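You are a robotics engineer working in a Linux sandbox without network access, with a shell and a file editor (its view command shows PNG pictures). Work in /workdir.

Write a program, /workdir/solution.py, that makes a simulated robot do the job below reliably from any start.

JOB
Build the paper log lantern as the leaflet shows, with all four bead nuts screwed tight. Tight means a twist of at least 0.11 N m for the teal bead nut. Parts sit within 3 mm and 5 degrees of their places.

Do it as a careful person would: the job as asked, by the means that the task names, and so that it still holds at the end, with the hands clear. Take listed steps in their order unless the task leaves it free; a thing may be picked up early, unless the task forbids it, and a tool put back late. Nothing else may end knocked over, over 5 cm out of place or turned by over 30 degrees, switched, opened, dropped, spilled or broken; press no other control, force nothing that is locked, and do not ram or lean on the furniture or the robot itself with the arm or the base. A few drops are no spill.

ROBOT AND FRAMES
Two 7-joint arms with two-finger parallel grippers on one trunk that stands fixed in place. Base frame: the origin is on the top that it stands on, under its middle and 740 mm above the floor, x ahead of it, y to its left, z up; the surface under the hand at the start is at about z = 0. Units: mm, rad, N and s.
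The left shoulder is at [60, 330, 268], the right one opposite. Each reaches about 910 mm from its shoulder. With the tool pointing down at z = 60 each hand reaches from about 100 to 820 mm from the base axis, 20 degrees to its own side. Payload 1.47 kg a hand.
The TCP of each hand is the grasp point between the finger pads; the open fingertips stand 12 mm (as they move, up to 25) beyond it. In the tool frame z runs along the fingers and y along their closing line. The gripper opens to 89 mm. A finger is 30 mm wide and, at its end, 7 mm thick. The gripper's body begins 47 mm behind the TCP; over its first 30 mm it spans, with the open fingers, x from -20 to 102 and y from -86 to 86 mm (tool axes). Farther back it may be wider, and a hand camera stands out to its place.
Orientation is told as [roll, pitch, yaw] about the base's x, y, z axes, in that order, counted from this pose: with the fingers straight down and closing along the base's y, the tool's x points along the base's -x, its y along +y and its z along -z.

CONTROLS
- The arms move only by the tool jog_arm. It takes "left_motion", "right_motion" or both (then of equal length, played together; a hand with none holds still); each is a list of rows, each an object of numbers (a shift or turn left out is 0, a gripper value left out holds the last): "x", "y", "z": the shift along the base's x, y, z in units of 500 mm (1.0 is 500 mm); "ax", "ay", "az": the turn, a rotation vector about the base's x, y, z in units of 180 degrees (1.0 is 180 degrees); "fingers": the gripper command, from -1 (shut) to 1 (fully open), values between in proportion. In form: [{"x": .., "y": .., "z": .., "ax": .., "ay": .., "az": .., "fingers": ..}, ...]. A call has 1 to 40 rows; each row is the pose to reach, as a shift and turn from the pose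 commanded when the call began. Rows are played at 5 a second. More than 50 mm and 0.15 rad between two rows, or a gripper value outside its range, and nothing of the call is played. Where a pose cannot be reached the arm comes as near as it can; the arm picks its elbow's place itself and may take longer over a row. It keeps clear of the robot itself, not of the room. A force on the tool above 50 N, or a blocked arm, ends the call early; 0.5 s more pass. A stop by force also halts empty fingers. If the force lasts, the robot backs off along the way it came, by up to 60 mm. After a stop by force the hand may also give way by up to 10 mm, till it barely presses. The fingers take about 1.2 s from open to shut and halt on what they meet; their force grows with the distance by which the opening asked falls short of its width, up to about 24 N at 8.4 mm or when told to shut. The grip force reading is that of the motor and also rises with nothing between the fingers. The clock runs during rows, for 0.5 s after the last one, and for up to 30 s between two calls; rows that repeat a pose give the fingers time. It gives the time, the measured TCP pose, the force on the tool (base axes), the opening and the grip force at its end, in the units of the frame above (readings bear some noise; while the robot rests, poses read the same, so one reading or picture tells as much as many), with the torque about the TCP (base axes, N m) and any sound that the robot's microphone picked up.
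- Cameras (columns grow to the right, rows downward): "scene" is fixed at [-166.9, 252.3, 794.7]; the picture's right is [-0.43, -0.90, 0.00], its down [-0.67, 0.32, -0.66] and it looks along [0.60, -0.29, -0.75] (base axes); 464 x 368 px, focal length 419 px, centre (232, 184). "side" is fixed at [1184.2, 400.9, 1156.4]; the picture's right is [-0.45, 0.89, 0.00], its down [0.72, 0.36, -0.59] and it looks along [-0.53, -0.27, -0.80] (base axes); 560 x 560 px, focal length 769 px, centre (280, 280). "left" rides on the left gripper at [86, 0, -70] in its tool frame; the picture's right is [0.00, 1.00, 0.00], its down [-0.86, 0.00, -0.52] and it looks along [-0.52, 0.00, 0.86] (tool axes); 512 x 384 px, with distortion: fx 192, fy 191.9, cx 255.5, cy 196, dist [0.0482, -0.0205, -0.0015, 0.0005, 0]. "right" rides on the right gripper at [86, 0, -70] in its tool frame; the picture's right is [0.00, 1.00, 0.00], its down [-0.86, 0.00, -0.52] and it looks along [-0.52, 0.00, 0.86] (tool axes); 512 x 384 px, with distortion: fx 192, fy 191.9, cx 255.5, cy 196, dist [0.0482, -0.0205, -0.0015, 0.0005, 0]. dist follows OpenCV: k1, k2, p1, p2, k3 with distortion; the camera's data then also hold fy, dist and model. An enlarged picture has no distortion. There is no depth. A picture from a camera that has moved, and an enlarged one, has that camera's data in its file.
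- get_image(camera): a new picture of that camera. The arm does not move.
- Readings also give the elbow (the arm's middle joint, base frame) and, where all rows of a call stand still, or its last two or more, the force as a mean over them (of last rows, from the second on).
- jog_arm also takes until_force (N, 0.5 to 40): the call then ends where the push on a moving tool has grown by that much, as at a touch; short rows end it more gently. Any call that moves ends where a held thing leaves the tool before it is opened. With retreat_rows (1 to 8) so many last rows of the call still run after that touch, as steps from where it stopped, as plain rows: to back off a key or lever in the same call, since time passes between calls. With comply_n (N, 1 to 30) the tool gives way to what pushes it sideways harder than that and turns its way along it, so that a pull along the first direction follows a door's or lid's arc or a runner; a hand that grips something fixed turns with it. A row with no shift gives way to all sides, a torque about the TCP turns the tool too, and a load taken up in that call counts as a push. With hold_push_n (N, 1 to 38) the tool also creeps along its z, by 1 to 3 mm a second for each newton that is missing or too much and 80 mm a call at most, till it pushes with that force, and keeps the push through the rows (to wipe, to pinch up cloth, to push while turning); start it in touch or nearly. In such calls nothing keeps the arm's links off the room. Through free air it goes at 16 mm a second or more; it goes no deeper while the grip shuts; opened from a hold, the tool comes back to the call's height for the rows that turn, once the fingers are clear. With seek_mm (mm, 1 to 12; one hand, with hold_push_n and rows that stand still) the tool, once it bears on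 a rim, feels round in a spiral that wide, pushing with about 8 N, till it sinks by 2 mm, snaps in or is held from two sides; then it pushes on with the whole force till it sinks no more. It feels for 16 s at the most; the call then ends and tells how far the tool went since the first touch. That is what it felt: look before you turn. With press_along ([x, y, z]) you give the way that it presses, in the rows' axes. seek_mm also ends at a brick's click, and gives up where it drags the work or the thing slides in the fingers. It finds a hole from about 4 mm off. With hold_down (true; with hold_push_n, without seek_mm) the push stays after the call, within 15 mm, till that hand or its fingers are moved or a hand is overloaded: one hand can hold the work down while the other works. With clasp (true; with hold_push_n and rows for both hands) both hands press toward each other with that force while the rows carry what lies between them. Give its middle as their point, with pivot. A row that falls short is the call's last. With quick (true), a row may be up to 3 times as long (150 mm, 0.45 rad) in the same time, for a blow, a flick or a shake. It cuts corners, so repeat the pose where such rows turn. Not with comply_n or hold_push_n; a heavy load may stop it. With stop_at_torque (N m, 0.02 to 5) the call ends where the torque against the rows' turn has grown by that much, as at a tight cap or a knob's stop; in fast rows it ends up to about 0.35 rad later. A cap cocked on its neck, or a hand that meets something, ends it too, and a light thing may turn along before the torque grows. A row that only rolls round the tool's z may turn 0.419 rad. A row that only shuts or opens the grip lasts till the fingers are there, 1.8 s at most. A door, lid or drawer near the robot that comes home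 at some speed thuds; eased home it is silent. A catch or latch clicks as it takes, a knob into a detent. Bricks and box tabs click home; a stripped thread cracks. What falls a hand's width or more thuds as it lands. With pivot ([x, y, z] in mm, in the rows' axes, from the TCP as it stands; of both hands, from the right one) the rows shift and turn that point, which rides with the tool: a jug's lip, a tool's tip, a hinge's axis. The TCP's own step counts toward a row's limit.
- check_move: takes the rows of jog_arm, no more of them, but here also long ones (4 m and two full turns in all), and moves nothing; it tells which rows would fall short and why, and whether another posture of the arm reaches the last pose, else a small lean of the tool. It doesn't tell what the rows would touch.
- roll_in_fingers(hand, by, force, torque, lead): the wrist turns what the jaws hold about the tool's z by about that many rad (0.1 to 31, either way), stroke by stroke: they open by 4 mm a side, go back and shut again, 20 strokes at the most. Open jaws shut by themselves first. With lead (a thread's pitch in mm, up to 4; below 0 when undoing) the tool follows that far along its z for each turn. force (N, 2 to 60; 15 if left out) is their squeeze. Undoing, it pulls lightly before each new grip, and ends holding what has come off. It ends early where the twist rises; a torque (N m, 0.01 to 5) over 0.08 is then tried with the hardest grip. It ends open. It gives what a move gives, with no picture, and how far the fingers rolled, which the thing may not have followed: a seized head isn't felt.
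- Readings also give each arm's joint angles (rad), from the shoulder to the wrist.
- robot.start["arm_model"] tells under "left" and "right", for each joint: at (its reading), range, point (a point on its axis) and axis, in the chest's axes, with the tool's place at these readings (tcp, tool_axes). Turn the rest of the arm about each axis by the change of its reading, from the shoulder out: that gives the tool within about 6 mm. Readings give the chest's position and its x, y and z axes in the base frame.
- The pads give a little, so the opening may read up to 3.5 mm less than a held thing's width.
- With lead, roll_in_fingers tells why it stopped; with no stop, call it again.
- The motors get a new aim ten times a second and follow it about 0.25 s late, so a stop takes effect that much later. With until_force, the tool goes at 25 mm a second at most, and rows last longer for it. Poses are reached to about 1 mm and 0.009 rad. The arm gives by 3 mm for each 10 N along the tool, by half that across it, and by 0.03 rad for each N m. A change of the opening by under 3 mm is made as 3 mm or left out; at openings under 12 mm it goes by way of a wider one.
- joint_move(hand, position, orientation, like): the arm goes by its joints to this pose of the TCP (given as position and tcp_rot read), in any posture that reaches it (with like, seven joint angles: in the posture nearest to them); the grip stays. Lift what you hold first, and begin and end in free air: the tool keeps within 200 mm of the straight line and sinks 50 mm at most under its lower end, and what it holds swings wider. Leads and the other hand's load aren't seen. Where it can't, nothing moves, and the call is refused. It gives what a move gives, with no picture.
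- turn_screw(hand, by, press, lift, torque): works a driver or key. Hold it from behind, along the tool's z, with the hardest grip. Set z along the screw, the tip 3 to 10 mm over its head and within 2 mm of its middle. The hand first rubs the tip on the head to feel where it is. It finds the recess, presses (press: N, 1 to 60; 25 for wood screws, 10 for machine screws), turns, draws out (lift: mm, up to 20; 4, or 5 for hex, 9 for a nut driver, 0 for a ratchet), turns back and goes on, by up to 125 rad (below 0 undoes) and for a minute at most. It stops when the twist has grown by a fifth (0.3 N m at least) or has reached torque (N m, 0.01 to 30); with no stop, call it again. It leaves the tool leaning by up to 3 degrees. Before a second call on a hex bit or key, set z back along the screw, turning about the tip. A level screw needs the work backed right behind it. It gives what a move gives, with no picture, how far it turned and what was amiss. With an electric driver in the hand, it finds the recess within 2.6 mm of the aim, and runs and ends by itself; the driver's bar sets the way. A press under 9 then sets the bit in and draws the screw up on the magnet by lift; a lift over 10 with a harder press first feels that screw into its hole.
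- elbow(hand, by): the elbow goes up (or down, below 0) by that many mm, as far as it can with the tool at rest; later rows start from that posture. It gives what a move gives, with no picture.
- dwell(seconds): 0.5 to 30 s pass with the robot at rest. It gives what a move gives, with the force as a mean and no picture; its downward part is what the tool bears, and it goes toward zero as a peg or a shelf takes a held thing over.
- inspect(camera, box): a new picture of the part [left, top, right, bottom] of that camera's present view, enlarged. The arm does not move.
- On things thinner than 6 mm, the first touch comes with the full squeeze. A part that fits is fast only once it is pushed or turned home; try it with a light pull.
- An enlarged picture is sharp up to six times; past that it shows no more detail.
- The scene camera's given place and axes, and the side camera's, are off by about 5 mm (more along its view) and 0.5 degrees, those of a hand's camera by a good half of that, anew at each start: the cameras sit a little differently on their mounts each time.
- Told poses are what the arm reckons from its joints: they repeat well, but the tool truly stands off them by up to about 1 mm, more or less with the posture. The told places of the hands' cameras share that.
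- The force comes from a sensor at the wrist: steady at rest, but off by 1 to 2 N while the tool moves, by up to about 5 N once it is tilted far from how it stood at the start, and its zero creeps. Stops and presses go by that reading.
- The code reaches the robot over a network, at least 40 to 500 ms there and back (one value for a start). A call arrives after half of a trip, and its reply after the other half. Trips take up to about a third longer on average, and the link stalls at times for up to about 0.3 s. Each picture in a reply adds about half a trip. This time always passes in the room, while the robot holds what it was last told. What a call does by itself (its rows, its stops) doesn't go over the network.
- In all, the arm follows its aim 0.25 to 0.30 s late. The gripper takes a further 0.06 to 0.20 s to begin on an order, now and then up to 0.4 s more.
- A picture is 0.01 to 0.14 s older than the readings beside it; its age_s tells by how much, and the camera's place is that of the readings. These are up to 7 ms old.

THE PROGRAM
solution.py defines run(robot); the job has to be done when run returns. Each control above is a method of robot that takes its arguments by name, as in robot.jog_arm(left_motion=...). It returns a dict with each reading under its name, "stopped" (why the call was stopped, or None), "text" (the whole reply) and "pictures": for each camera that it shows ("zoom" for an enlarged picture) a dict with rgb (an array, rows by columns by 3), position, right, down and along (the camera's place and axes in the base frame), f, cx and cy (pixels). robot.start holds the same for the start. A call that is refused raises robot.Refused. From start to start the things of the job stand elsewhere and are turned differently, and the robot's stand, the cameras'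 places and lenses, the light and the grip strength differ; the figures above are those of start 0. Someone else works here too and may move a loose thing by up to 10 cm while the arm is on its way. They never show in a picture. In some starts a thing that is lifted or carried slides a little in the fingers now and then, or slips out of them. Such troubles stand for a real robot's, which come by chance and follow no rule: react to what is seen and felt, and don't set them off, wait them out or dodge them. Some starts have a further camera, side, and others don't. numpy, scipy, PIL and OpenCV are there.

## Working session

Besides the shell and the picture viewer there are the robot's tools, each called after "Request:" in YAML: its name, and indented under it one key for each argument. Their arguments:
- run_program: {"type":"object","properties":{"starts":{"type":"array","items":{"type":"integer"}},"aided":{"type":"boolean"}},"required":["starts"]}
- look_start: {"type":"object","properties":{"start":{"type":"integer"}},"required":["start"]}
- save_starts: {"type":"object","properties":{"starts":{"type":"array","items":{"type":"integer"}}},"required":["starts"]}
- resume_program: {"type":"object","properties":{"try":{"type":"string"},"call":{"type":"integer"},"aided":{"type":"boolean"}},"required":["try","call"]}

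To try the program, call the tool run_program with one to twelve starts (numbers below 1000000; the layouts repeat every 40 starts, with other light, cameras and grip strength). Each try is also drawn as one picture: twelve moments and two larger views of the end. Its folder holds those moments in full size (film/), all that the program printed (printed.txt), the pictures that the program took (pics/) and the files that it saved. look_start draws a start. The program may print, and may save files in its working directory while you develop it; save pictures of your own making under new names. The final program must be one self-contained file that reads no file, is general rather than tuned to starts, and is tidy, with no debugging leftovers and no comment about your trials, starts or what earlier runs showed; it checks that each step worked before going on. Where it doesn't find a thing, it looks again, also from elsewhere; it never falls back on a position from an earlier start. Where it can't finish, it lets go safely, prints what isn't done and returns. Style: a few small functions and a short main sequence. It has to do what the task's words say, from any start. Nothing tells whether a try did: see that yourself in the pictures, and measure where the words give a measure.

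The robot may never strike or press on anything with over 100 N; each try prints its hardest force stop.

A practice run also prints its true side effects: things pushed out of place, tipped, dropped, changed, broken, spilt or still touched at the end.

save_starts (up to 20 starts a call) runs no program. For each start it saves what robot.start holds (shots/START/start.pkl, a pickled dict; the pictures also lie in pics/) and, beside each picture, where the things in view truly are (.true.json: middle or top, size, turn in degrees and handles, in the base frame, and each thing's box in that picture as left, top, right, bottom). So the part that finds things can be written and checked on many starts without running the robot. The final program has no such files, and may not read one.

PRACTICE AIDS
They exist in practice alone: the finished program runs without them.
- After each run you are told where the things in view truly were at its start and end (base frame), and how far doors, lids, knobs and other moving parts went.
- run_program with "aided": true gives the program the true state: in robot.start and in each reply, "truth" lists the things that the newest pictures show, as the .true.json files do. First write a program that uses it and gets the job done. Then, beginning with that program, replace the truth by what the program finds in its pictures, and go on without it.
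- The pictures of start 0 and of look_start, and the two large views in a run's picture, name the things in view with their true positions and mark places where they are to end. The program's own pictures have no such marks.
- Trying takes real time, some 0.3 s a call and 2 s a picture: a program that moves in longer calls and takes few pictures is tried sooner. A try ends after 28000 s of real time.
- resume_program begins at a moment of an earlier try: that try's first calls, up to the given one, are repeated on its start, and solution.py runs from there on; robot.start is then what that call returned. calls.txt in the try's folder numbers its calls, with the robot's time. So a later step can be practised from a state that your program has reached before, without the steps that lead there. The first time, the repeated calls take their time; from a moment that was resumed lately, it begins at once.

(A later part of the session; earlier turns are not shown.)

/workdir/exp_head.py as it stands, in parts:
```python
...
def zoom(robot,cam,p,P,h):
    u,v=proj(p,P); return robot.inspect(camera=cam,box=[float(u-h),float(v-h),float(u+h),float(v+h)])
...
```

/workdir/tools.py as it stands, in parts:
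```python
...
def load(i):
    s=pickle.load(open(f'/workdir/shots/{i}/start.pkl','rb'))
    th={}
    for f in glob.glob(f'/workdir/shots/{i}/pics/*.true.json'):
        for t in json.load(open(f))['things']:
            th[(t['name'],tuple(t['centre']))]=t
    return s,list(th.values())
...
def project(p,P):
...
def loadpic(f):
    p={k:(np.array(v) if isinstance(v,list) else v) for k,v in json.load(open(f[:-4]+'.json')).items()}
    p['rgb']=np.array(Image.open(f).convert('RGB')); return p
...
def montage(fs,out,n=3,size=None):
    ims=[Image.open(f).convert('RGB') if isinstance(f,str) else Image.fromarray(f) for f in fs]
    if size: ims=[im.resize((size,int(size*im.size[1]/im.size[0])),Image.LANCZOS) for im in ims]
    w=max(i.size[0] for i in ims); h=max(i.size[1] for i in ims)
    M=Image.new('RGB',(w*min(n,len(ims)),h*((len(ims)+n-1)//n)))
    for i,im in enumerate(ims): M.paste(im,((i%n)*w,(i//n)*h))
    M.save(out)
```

```bash
cd /workdir; cat >> tools.py <<'E'
def grid_on(p,O,a,b,ra,rb,res=.25,step=10):
    A,B=np.meshgrid(np.arange(ra[0],ra[1],res),np.arange(rb[0],rb[1],res))
    uv=np.nan_to_num(project(p,O+A[...,None]*a+B[...,None]*b),nan=-9).astype(np.float32)
    im=cv2.remap(p['rgb'],uv[...,0]-.5,uv[...,1]-.5,cv2.INTER_LINEAR)
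    im=(255*(im/255.)**.6).astype(np.uint8)
    for t in range(int(np.ceil(ra[0]/step))*step,ra[1],step):
        u=int((t-ra[0])/res); im[:,u]=im[:,u]*.6+np.array([100,0,0]); cv2.putText(im,str(t),(u+1,10),0,.3,(0,0,255))
    for t in range(int(np.ceil(rb[0]/step))*step,rb[1],step):
        u=int((t-rb[0])/res); im[u]=im[u]*.6+np.array([100,0,0]); cv2.putText(im,str(t),(0,u-1),0,.3,(0,0,255))
    return im
E
ls runs/006_start0/pics/*.png; python3 - <<'E'
from tools import *
fs=sorted(glob.glob('runs/006_start0/pics/*zoom.png'))
S=loadpic('runs/006_start0/pics/000_side.png')
unit=lambda v:v/np.linalg.norm(v)
P=np.array([640,170,330.]);x=unit(S['position']-P); z=unit(S['down']-x*(S['down']@x)); y=np.cross(z,x)
ims=[grid_on(loadpic(fs[0]),P,y,z,(-110,110),(-190,30),.37,20),grid_on(loadpic(fs[1]),P,y,z,(-100,100),(-130,40),.33)]
ims+=[grid_on(loadpic(fs[k]),P,y,z,(-65,65),(-90,40),.22) for k in (2,4)]
ims+=[grid_on(loadpic(fs[6]),P,y,z,(-100,140),(-220,30),.42,20),grid_on(loadpic(fs[7]),P,y,z,(-45,120),(-130,35),.28)]
montage(ims,'pics/m.png',3)
E
```

```text
runs/006_start0/pics/000_left.png
runs/006_start0/pics/000_right.png
runs/006_start0/pics/000_scene.png
runs/006_start0/pics/000_side.png
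runs/006_start0/pics/003_zoom.png
runs/006_start0/pics/005_zoom.png
runs/006_start0/pics/008_zoom.png
runs/006_start0/pics/010_zoom.png
runs/006_start0/pics/013_zoom.png
runs/006_start0/pics/015_zoom.png
runs/006_start0/pics/018_zoom.png
runs/006_start0/pics/019_zoom.png
runs/006_start0/pics/024_left.png
runs/006_start0/pics/027_left.png
runs/006_start0/pics/029_left.png
runs/006_start0/pics/030_zoom.png
```

View /workdir/pics/m.png

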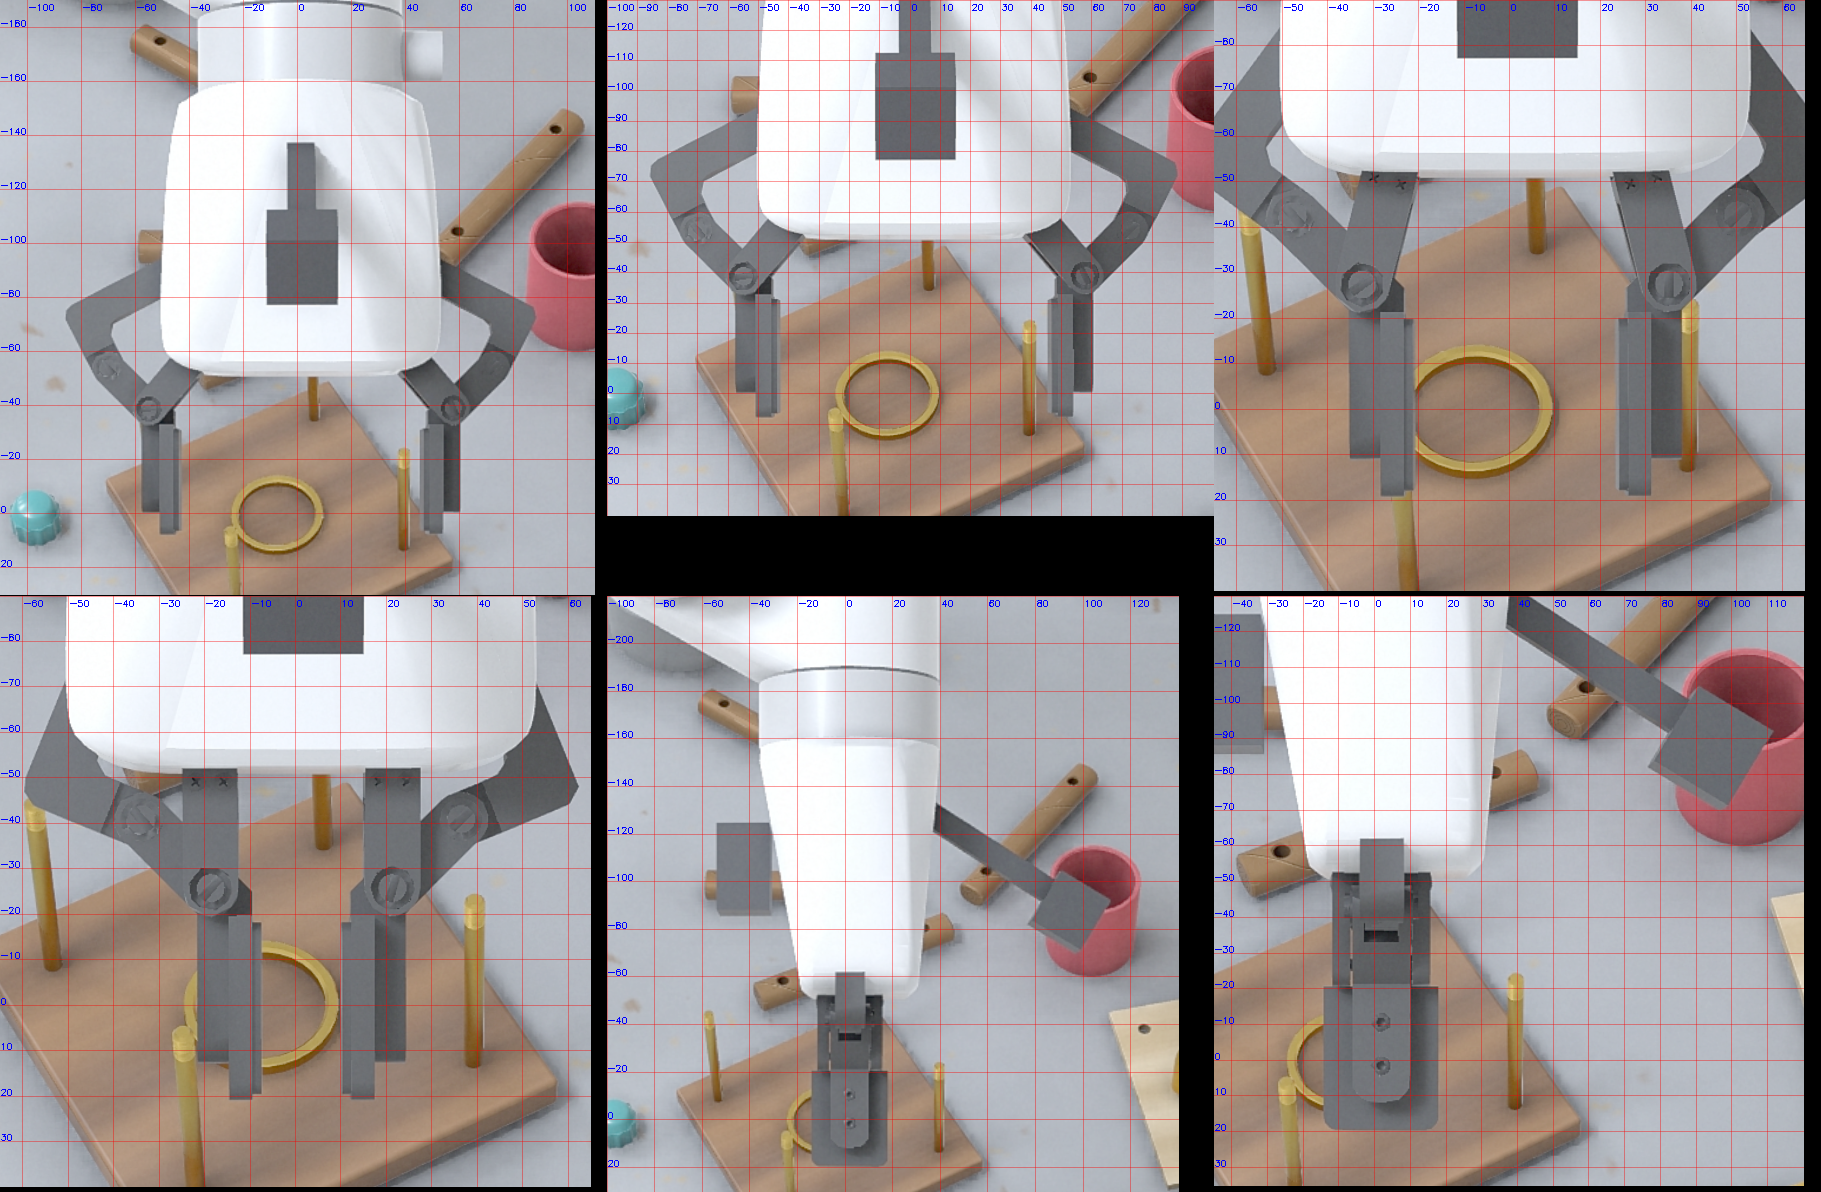

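```bash
cd /workdir; python3 - <<'E'
from tools import *
ims=[loadpic(f)['rgb'] for f in ['runs/006_start0/pics/024_left.png','runs/006_start0/pics/027_left.png','runs/006_start0/pics/029_left.png']]
for i in range(40):
    s,_=load(i)
    for c in ('scene','side'):
        p=s['pictures'][c]; uv=project(p,np.array([[0,0,0],[0,0,300.]]))
        h,w=p['rgb'].shape[:2]
        if ((uv>10)&(uv<[w-10,h-10])).all(): print(i,c,p['position'])
for i,c,ax in((1,'scene',0),(8,'scene',0),(26,'scene',0)):
    s,_=load(i); p=s['pictures'][c]
    ims.append(grid_on(p,np.zeros(3),np.array([1.,0,0]),np.array([0,0,-1.]),(-200,200),(-420,60),.8,50))
montage(ims,'pics/m.png',3)
E
```

```text
0 side [1184.2  400.9 1156.4]
1 scene [ 544.5 -780.6  863.1]
2 scene [ 755.9 -952.   705.3]
2 side [ 54.8 211.9 878.6]
3 scene [1019.5  396.9  778.5]
4 side [1390.1  716.1 1452.3]
5 scene [1088.7  548.  1106.6]
5 side [ 622.4 1022.4 1106.6]
6 side [-528.7  374.7  844.5]
7 side [ 839.3 1019.7  372.2]
8 scene [272.9 592.5 637.6]
8 side [ 137.5  -61.6 1063.3]
9 scene [1017.   495.8 1129.2]
9 side [ 362.  1326.  1432.6]
11 scene [ 619.1 -766.4  688.1]
11 side [  28.6   30.3 1041.8]
12 scene [1003.2  547.4 1255.4]
12 side [-300.7  462.   688.9]
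13 scene [889.7 524.3 757.3]
13 side [-282.5  344.6  689.2]
14 scene [1176.4  329.7  719.5]
14 side [-270.8  362.8  719.7]
15 scene [1158.2  260.5  663. ]
16 scene [1158.3  535.8 1149.6]
16 side [-165.1  185.5  868.3]
17 scene [1282.8  593.9  978.6]
17 side [-198.   198.7  831.5]
18 scene [904.8 635.5 686.3]
18 side [  18.3  243.2 1090.9]
19 scene [981.4 630.  653.5]
19 side [-252.1  321.1  653.4]
20 side [1265.8  233.   623.7]
21 scene [603.7 983.2 672.9]
21 side [-706.4 -170.9  963.2]
22 scene [1128.8  191.   741. ]
22 side [-144.7  377.1  741. ]
23 scene [-225.4 1241.7  960.6]
23 side [ 532.9 -514.4  761.1]
24 side [1240.7  852.8 1420.5]
25 scene [1205.3  428.6  643.5]
25 side [1447.1  530.8 1489.1]
26 scene [ 435.3 -552.8  700.8]
26 side [ 58.4 870.6 700.8]
27 scene [1362.   709.3  859.2]
28 side [1458.1  614.9 1332.2]
29 scene [1358.8  442.8 1081.7]
29 side [-392.5  408.6 1081.7]
30 scene [1143.5  445.3  662.4]
30 side [-255.2  306.1  662.3]
31 scene [374.4 633.9 789.6]
31 side [ -76.1   91.1 1048.1]
32 scene [1241.9  261.3  695.9]
32 side [-318.1  210.   695.9]
33 scene [485.7 957.8 799.4]
33 side [1103.9  721.2 1071.5]
34 scene [1125.5  349.4  811.4]
34 side [-434.   405.9 1004.8]
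35 scene [1261.3  189.9  658.7]
37 scene [674.  678.7 903.8]
38 side [ 306.8 -515.3 1083.5]
39 scene [-313.9  341.2  710.4]
39 side [1465.7  516.5  896.2]
```

View /workdir/pics/m.png

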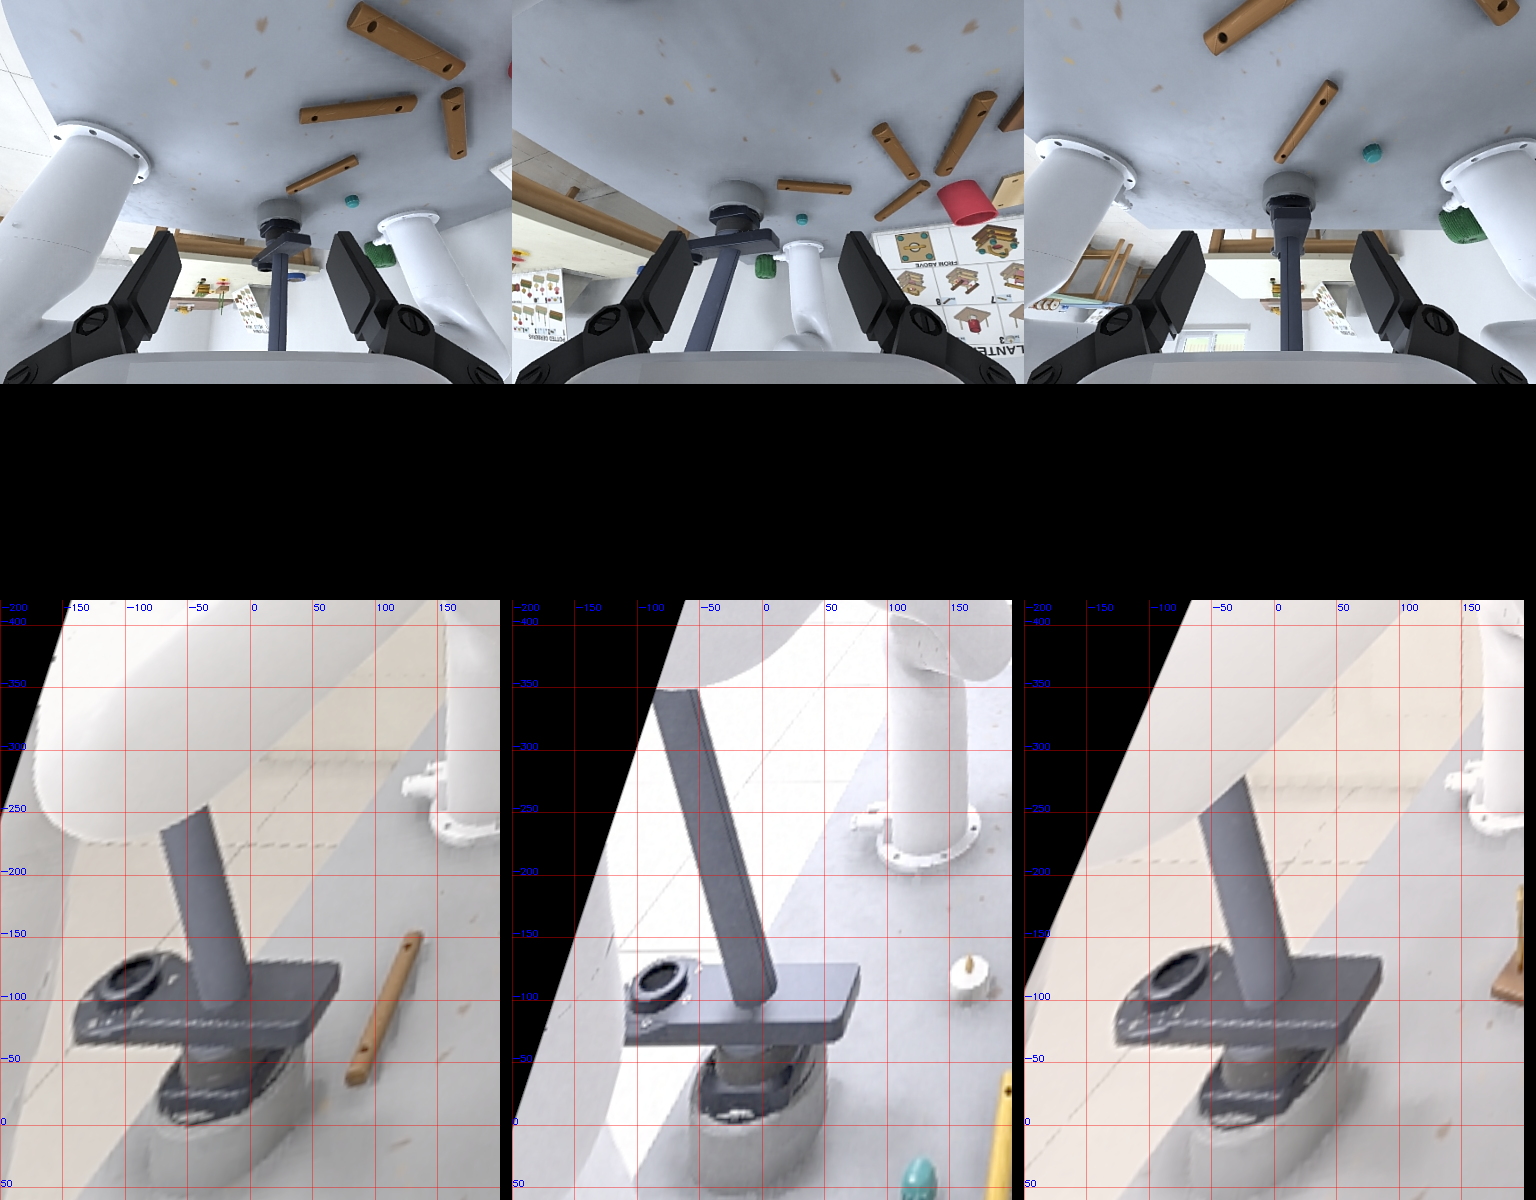

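```bash
cd /workdir; python3 - <<'E'
from tools import *
ax=lambda d:(np.array([np.cos(np.radians(d)),np.sin(np.radians(d)),0]),np.array([np.sin(np.radians(d)),-np.cos(np.radians(d)),0]))
r='runs/005_start0/pics/'
ims=[grid_on(loadpic(r+'003_zoom.png'),np.array([436,95,12.]),*ax(-93),(-75,75),(-75,75)),
grid_on(loadpic(r+'003_zoom.png'),np.array([436,95,95.]),*ax(-93),(-75,75),(-75,75)),
grid_on(loadpic(r+'017_zoom.png'),np.array([510,-139,4.]),*ax(-76),(-75,75),(-75,75)),
np.vstack([grid_on(loadpic(r+'009_zoom.png'),np.array([564,28,16.]),*ax(-86),(-75,75),(-25,25)),grid_on(loadpic(r+'009_zoom.png'),np.array([564,28,16.]),*ax(-86),(-70,-32),(-12,12),38/600,2)[:,:600]]),
grid_on(loadpic('runs/003_start0/pics/003_zoom.png'),np.array([436,95,0.])+48*ax(-93)[0]*-1+48*ax(-93)[1]*-1,np.array([-0.4481,  0.894 ,  0.    ]),np.array([0,0,-1.]),(-60,60),(-105,15),.2),
grid_on(loadpic('runs/003_start0/pics/004_zoom.png'),np.array([510,-139,0.]),ax(-76)[0],np.array([0,0,-1.]),(-60,60),(-85,35),.2),
]
montage(ims,'pics/m.png',3)
E
```

```text
(no output)
```

View /workdir/pics/m.png

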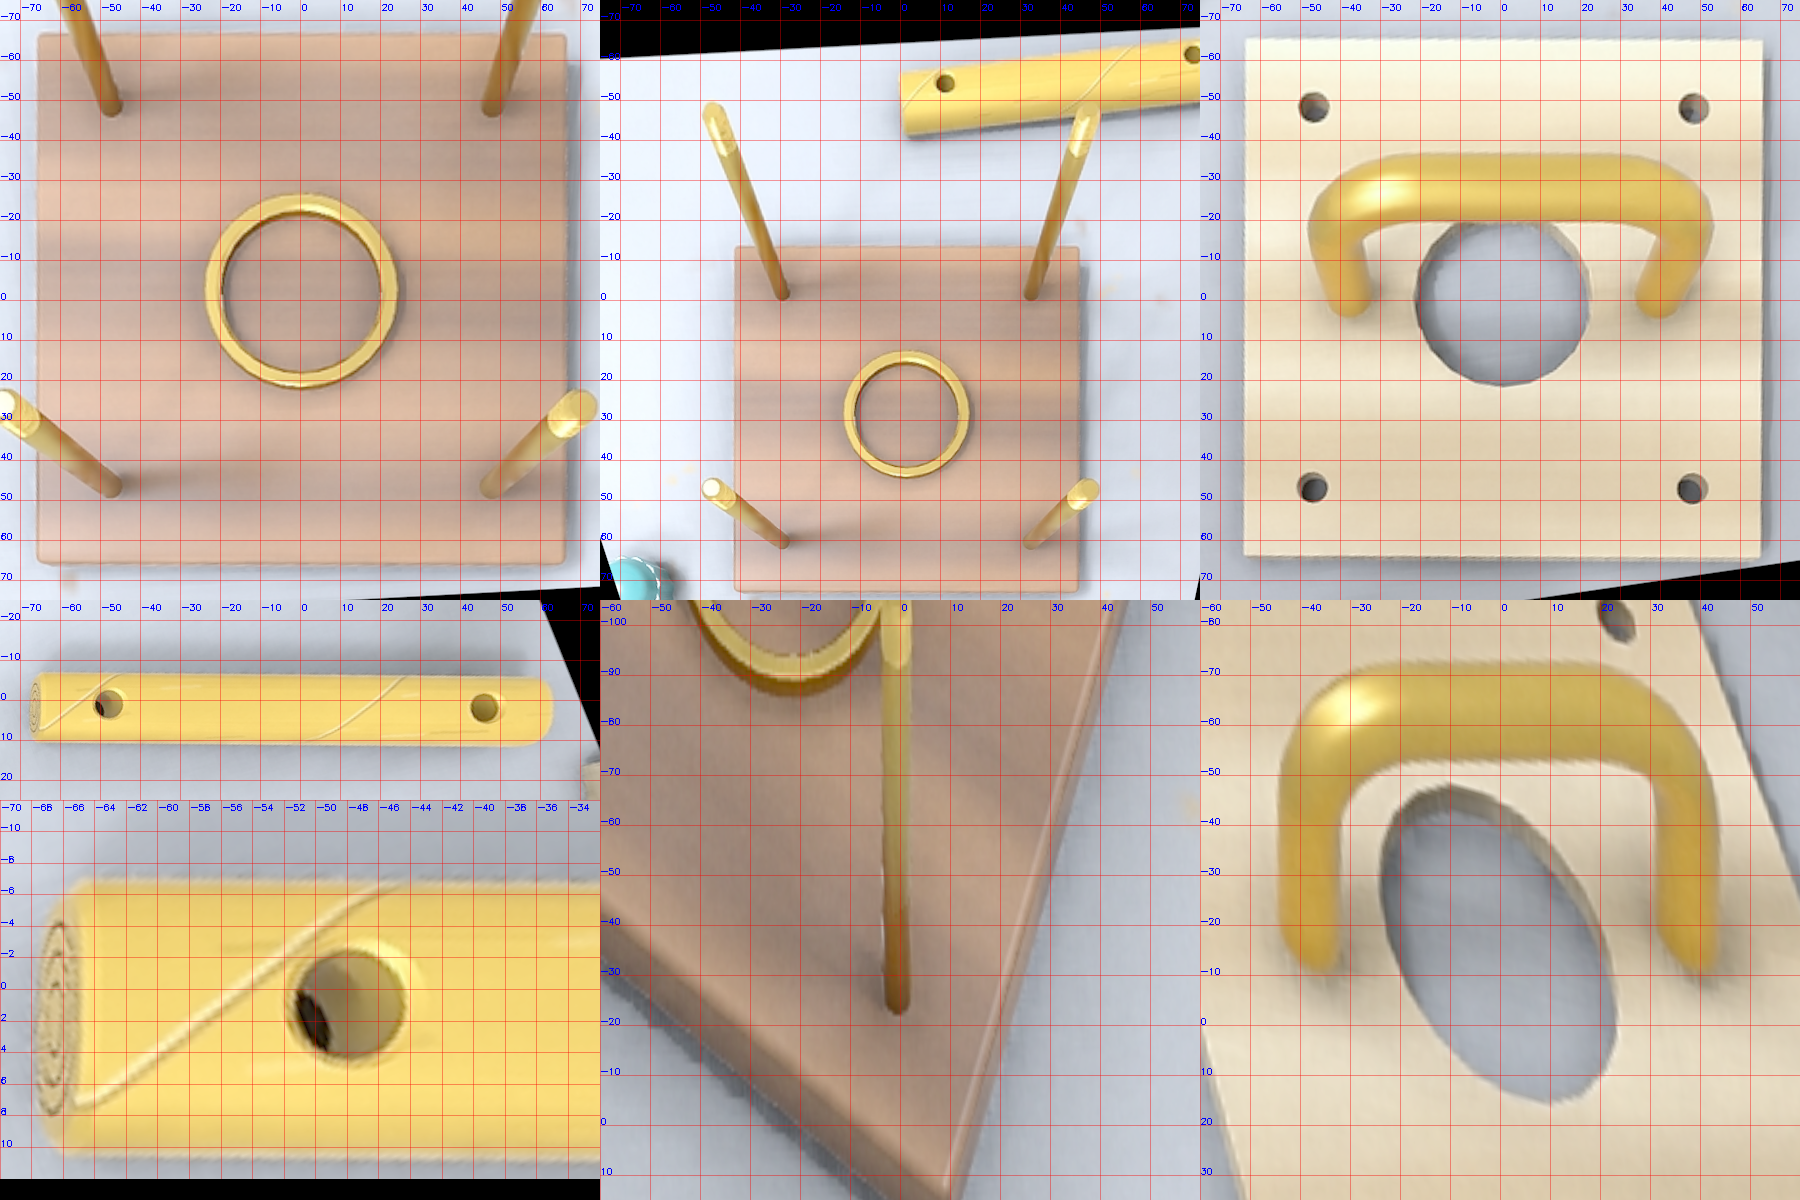

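```bash
mkdir -p /workdir/src; cd /workdir; cat > src/10_geom.py <<'E'
import cv2
import numpy as np
from scipy.optimize import least_squares
from scipy.spatial.transform import Rotation

# ---------------------------------------------------------------- poses (4 x 4, mm and rad)

DOWN = np.diag([-1.0, 1.0, -1.0, 1.0])      # the tool with its fingers straight down


def pose(position=(0, 0, 0), turn=(0, 0, 0)):
    T = np.eye(4)
    T[:3, :3], T[:3, 3] = Rotation.from_rotvec(turn).as_matrix(), position
    return T


def flat(x, y, z=0.0, yaw=0.0):
    return pose((x, y, z), (0, 0, yaw))


def shifted(T, x=0.0, y=0.0, z=0.0):
    return pose((x, y, z)) @ T


def apply(T, points):
    return points @ np.swapaxes(T[..., :3, :3], -1, -2) + T[..., None, :3, 3]


def yaw_of(T):
    return np.arctan2(T[1, 0], T[0, 0])


def tilt_of(T):
    return np.arccos(min(1.0, abs(T[2, 2])))


def difference(A, B):
    """The shift and the turn, in base axes, that lead from pose A to pose B."""
    return B[:3, 3] - A[:3, 3], Rotation.from_matrix(B[:3, :3] @ A[:3, :3].T).as_rotvec()


def apart(A, B):
    return np.linalg.norm(A[:2, 3] - B[:2, 3])


inv = np.linalg.inv
E
cat > src/20_shapes.py <<'E'


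# ---------------------------------------------------------------- shapes, as convex point clouds

def ring(radius, z, x=0.0, y=0.0, n=24):
    a = np.arange(n) * 2 * np.pi / n
    return np.stack([x + radius * np.cos(a), y + radius * np.sin(a), np.full(n, float(z))], 1)


def lathe(profile, x=0.0, y=0.0, n=24):
    return np.vstack([ring(radius, z, x, y, n) for radius, z in profile])


def block(xs, ys, zs):
    return np.array([[x, y, z] for x in xs for y in ys for z in zs], float)


PITCH = 47.0        # from the middle to a rod or a hole
PLATE = 12.0        # thickness of the base
ROD_TOP = 95.0
LOG = 16.0          # height of a log
FRAME = 4.0         # thickness of the top frame
CORNERS = [(PITCH, PITCH), (-PITCH, -PITCH), (-PITCH, PITCH), (PITCH, -PITCH)]
LOG_BODY = lathe([(1, -64), (1, 64)])[:, [2, 0, 1]] * (1, 9, 8) + (0, 0, 8)
HANDLE = [lathe([(6, -30), (6, 30)], n=12)[:, [2, 0, 1]] + (0, 0, 54)] + \
         [lathe([(6, FRAME), (6, 50)], x, n=12) for x in (-38, 38)]


def rods(foot):
    return [lathe([(2.5, foot), (2.5, ROD_TOP - 1), (1.7, ROD_TOP)], x, y, 16) for x, y in CORNERS]


SOLIDS = {
    "log": [LOG_BODY],
    "base": [block((-66, 66), (-66, 66), (0, PLATE))] + rods(PLATE),
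    "light": [lathe([(19, 0), (19, 18)]), lathe([(2.5, 18), (4, 24), (0.5, 35)], n=12)],
    "shade": [lathe([(27, 0), (27, 60)], n=48)],
    "frame": [block((-64, 64), (-64, 64), (0, FRAME))] + HANDLE,
    "nut": [lathe([(12.2, 0), (12.2, 13), (10, 17.5), (6.5, 20.7), (3, 21.8)])],
}
MARKS = {
    "log": [ring(3.5, LOG - 0.3, x) for x in (-PITCH, PITCH)],
    "base": [ring(23.5, PLATE + 4)],
    "light": [],
    "shade": [ring(24.5, 60, n=48)],
    "frame": [ring(3.6, FRAME, x, y) for x, y in CORNERS] + [ring(21.5, FRAME)],
    "nut": [],
}


def tip_depth(opening):
    """How far the fingertips stand beyond the TCP."""
    return np.sqrt(55.0 ** 2 - (opening / 2 - 8.5) ** 2) - 30.0


def finger_boxes(opening):
    """Pad, backing, knuckle and link of both fingers, as x, y and z spans in the tool frame."""
    y, tip = opening / 2, tip_depth(opening)
    one = [((-16, 16), (y, y + 7), (tip - 39, tip)),
           ((-8, 8), (y, y + 14), (tip - 45, tip - 8)),
           ((-14, 14), (y + 2, y + 19), (tip - 72, tip - 39)),
           ((-8, 8), (y + 15, y + 36), (tip - 80, tip - 48)),
           ((-8, 8), (y + 25, y + 48), (tip - 100, tip - 58))]
    return one + [(xs, (-ys[1], -ys[0]), zs) for xs, ys, zs in one]
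E
cat > src/30_fit.py <<'E'


# ---------------------------------------------------------------- pictures and edge fitting

class View:
    """A picture with its camera. mount corrects the told place of the camera, in the camera's own frame."""

    def __init__(self, picture, mount=np.eye(4)):
        self.rgb = picture["rgb"]
        self.focal = np.array([picture["f"], picture.get("fy", picture["f"])])
        self.centre = np.array([picture["cx"], picture["cy"]])
        self.dist = picture.get("dist")
        self.told = np.eye(4)
        self.told[:3] = np.stack([picture[k] for k in ("right", "down", "along", "position")], 1)
        self.mount = mount
        self.hiding = []        # convex clouds that stand in front of everything

    @property
    def camera(self):
        return self.told @ self.mount

    def project(self, points, camera=None):
        camera = self.camera if camera is None else camera
        local = (points - camera[:3, 3]) @ camera[:3, :3]
        xy = local[..., :2] / np.maximum(local[..., 2:], 1.0)
        if self.dist is not None:
            k1, k2, p1, p2, k3 = self.dist
            x, y, r2 = xy[..., 0], xy[..., 1], np.minimum((xy ** 2).sum(-1), 3.2)
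            gain = 1 + r2 * (k1 + r2 * (k2 + r2 * k3))
            xy = np.stack([x * gain + p2 * r2, y * gain + p1 * r2], -1) + \
                2 * xy * np.clip(p1 * y + p2 * x, -0.02, 0.02)[..., None]
        return np.clip(xy * self.focal + self.centre, -9000, 9000)

    def contains(self, uv, border=1):
        return ((uv > border) & (uv < np.array(self.rgb.shape[1::-1]) - 1 - border)).all(-1)

    def sample(self, image, uv):
        return cv2.remap(image, uv.astype(np.float32), None, cv2.INTER_LINEAR)

    def cover(self, clouds, grow=2):
        """A picture of the greatest height of the clouds that cover each pixel."""
        heights = np.full(self.rgb.shape[:2], -99, np.float32)
        for cloud in sorted(clouds, key=lambda c: c[:, 2].max()):
            hull = cv2.convexHull(self.project(cloud).round().astype(np.int32))
            cv2.fillConvexPoly(heights, hull, float(cloud[:, 2].max()))
        return cv2.dilate(heights, np.ones((2 * grow + 1,) * 2))


def outline(view, cloud, T, count):
    """Points of a convex cloud (own frame) along its outline in the view, with the outward normals there."""
    uv = view.project(apply(T, cloud))
    loop = cv2.convexHull(uv.astype(np.float32), returnPoints=False).ravel()
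    loop = np.r_[loop, loop[0]]
    steps = np.diff(uv[loop], axis=0)
    along = np.r_[0, np.cumsum(np.linalg.norm(np.diff(cloud[loop], axis=0), axis=1))]
    at = (np.arange(count) + 0.5) * along[-1] / count
    points = np.stack([np.interp(at, along, cloud[loop, k]) for k in range(3)], 1)
    normals = steps[np.searchsorted(along, at) - 1][:, ::-1] * (1, -1)
    return points, normals / (np.linalg.norm(normals, axis=1, keepdims=True) + 1e-9)


def edge_profiles(view, pieces, T, others, reach):
    """For the visible outline points: the strength of a colour edge at each distance (mm) across the outline."""
    points, normals = map(np.vstack, zip(*[outline(view, piece, T, 48) for piece in pieces]))
    world = apply(T, points[None])[0]
    uv = view.project(world)
    seen = view.contains(uv, 4)
    u, v = np.where(seen[:, None], uv, 0).round().astype(int).T
    seen &= view.cover(view.hiding, 3)[v, u] < -90
    seen &= view.cover(others)[v, u] < world[:, 2] + 3
    points, normals, world, uv = points[seen], normals[seen], world[seen], uv[seen]
    scale = view.focal[0] / ((world - view.camera[:3, 3]) @ view.camera[:3, 2])
    offsets = np.arange(-reach - 0.4, reach + 0.5, 0.2)
    if not len(points):
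        return points, normals, uv, scale, np.zeros((0, len(offsets) - 4))
    colour = np.log(cv2.GaussianBlur(view.rgb.astype(np.float32), (0, 0), 0.8) + 25)
    colour = 2.5 * colour - 1.5 * colour.mean(2, keepdims=True)
    strip = view.sample(colour, uv[:, None] + (scale[:, None] * offsets)[..., None] * normals[:, None])
    strength = np.linalg.norm(strip[:, 4:] + strip[:, 3:-1] - strip[:, 1:-3] - strip[:, :-4], axis=2)
    return points, normals, uv, scale, strength


def search_edges(view, pieces, T, others, reach, turn):
    """The level shift and turn of the pose that puts most of the outline on edges."""
    points, normals, uv, scale, strength = edge_profiles(view, pieces, T, others, 2 * reach)
    if len(points) < 10:
        return T
    strength = cv2.blur(strength / (strength + 0.3), (3, 1))
    units = [shifted(T, x=1), shifted(T, y=1), T @ flat(0, 0, 0, 0.01)]
    slopes = np.stack([((view.project(apply(U, points)) - uv) * normals).sum(1) / scale for U in units])
    line = np.linspace(-reach, reach, int(3 * reach) | 1)
    grid = block(line, line, np.linspace(-turn, turn, int(turn * 200) | 1) * 100 * (turn > 0))
    index = np.clip(((grid @ slopes + 2 * reach) / 0.2).round().astype(int), 0, strength.shape[1] - 1)
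    x, y, yaw = grid[strength[np.arange(len(points)), index].sum(1).argmax()]
    return shifted(T, x, y) @ flat(0, 0, 0, yaw / 100)


def match_edges(view, pieces, T, others, reach):
    """The clearest edge near each outline point, and the share of points that have one."""
    points, normals, uv, scale, strength = edge_profiles(view, pieces, T, others, reach)
    offsets = np.arange(strength.shape[1]) * 0.2 - reach
    best = (strength * np.exp(-0.5 * (offsets / reach) ** 2))[:, 1:-1].argmax(1) + 1
    before, peak, after = (strength[np.arange(len(best)), best + k] for k in (-1, 0, 1))
    good = (peak > 0.12) & (peak >= before) & (peak >= after)
    found = offsets[best] + 0.1 * (after - before) / (2 * peak - before - after + 1e-6)
    uv = uv + (found * scale)[:, None] * normals
    return points[good], normals[good] / scale[good, None], uv[good], len(points)


def fit(views, pieces, T, spread, others=(), reach=6.0, turn=0.08, mount_spread=None):
    """Fit the pose of a shape to the edges in the views, and the camera's mount too if it has a spread.
    spread tells how far the pose may differ from T along and about its own axes.
    Gives the pose and the share of the outline that lies on edges."""
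    if reach:
        T = search_edges(views[0], pieces, T, others, reach, turn)
    spread = np.r_[spread, () if mount_spread is None else mount_spread]
    start, start_mount, x = T, views[0].mount, np.zeros(len(spread))

    def unpack(x):
        step = x * spread
        mount = start_mount if mount_spread is None else start_mount @ pose(step[6:9], step[9:])
        return start @ pose(step[:3], step[3:6]), mount

    def misses(x):
        T, mount = unpack(x)
        return np.concatenate([((view.project(apply(T, points), view.told @ mount) - uv) * normals).sum(1)
                               for view, (points, normals, uv, _) in zip(views, matches)])

    for window in (2.0, 1.2, 0.8):
        matches = [match_edges(view, pieces, T, others, window) for view in views]
        for _ in range(2):
            weights = 1 / np.hypot(window / 3, misses(x)) / 2
            x = least_squares(lambda x: np.r_[misses(x) * weights, x], x, method="lm", max_nfev=60).x
        T, mount = unpack(x)
        for view in views:
            view.mount = mount
    return T, (np.abs(misses(x)) < 0.5).sum() / max(20, sum(match[3] for match in matches))


LYING = (5, 5, 0.01, 1e-4, 1e-4, 0.1)       # spread of a part that lies flat on something
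HELD = (5, 2, 4, 0.05, 0.08, 0.03)          # spread of a part between the fingers
E
cat > dbg.py <<'E'
import glob,sys
def src(*names):
    g={}
    exec(compile(''.join(open(f).read() for f in sorted(glob.glob('/workdir/src/*.py')) if not names or f.split('/')[-1][:2] in names),'sol','exec'),g)
    return g
def draw(g,view,pieces,T,others=(),k=2,im=None):
    import cv2,numpy as np
    if im is None: im=cv2.resize(view.rgb,None,fx=k,fy=k,interpolation=cv2.INTER_CUBIC)
    pts,nr,uv,sc,st=g['edge_profiles'](view,pieces,T,others,1.)
    for u in uv: cv2.circle(im,tuple(int(v) for v in ((u+.5)*k-.5).round()),1,(255,0,255),-1)
    return im
E
python3 - <<'E'
from tools import *; from dbg import *; import time
g=src(); globals().update(g); np.set_printoptions(precision=2,suppress=True)
r='runs/005_start0/pics/'; ims=[]
for f,k,T in (('003_zoom','base',flat(436,95,0,np.radians(-93))),('009_zoom','log',flat(564,28,0,np.radians(-86))),('017_zoom','frame',flat(510,-139,0,np.radians(-76))),('014_zoom','nut',flat(631,-76)),('014_zoom','light',flat(690,-94)),('016_left','shade',flat(376,-111))):
    v=View(loadpic(r+f+'.png')); t=time.time()
    P=SOLIDS[k]+MARKS[k]
    T2,q=fit([v],P,shifted(T,3,-2),(5,5,3,.005,.005,.1))
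    print(k,T2[:3,3],np.degrees(yaw_of(T2)),q,time.time()-t)
    im=draw(g,v,P,T2,k=3); c=(v.project(apply(T2,np.vstack(P))).mean(0)*3).astype(int); x=np.clip(c[0]-320,0,1536-640);y=np.clip(c[1]-320,0,1152-640)
    ims.append(im[y:y+640,x:x+640] if k in('nut','light','shade') else cv2.resize(im[:,192:-192],(640,640),interpolation=cv2.INTER_AREA))
montage(ims,'pics/m.png',3)
E
```

```text
base [436.19  94.48   0.72] -93.1420948502882 0.5243055555555556 0.1076819896697998
log [562.48  28.57  -0.23] -86.57509250043681 0.7847222222222222 0.05990338325500488
frame [ 509.57 -140.      2.31] -76.26992533872743 0.5023148148148148 0.13347291946411133
nut [630.62 -76.3    2.77] 3.8416158081041716 0.6458333333333334 0.050184011459350586
light [691.5  -94.59   0.31] 5.035502632577825 0.4791666666666667 0.05837750434875488
shade [ 375.63 -110.21   -1.58] -0.1762117890020504 0.16666666666666666 0.07242965698242188
```

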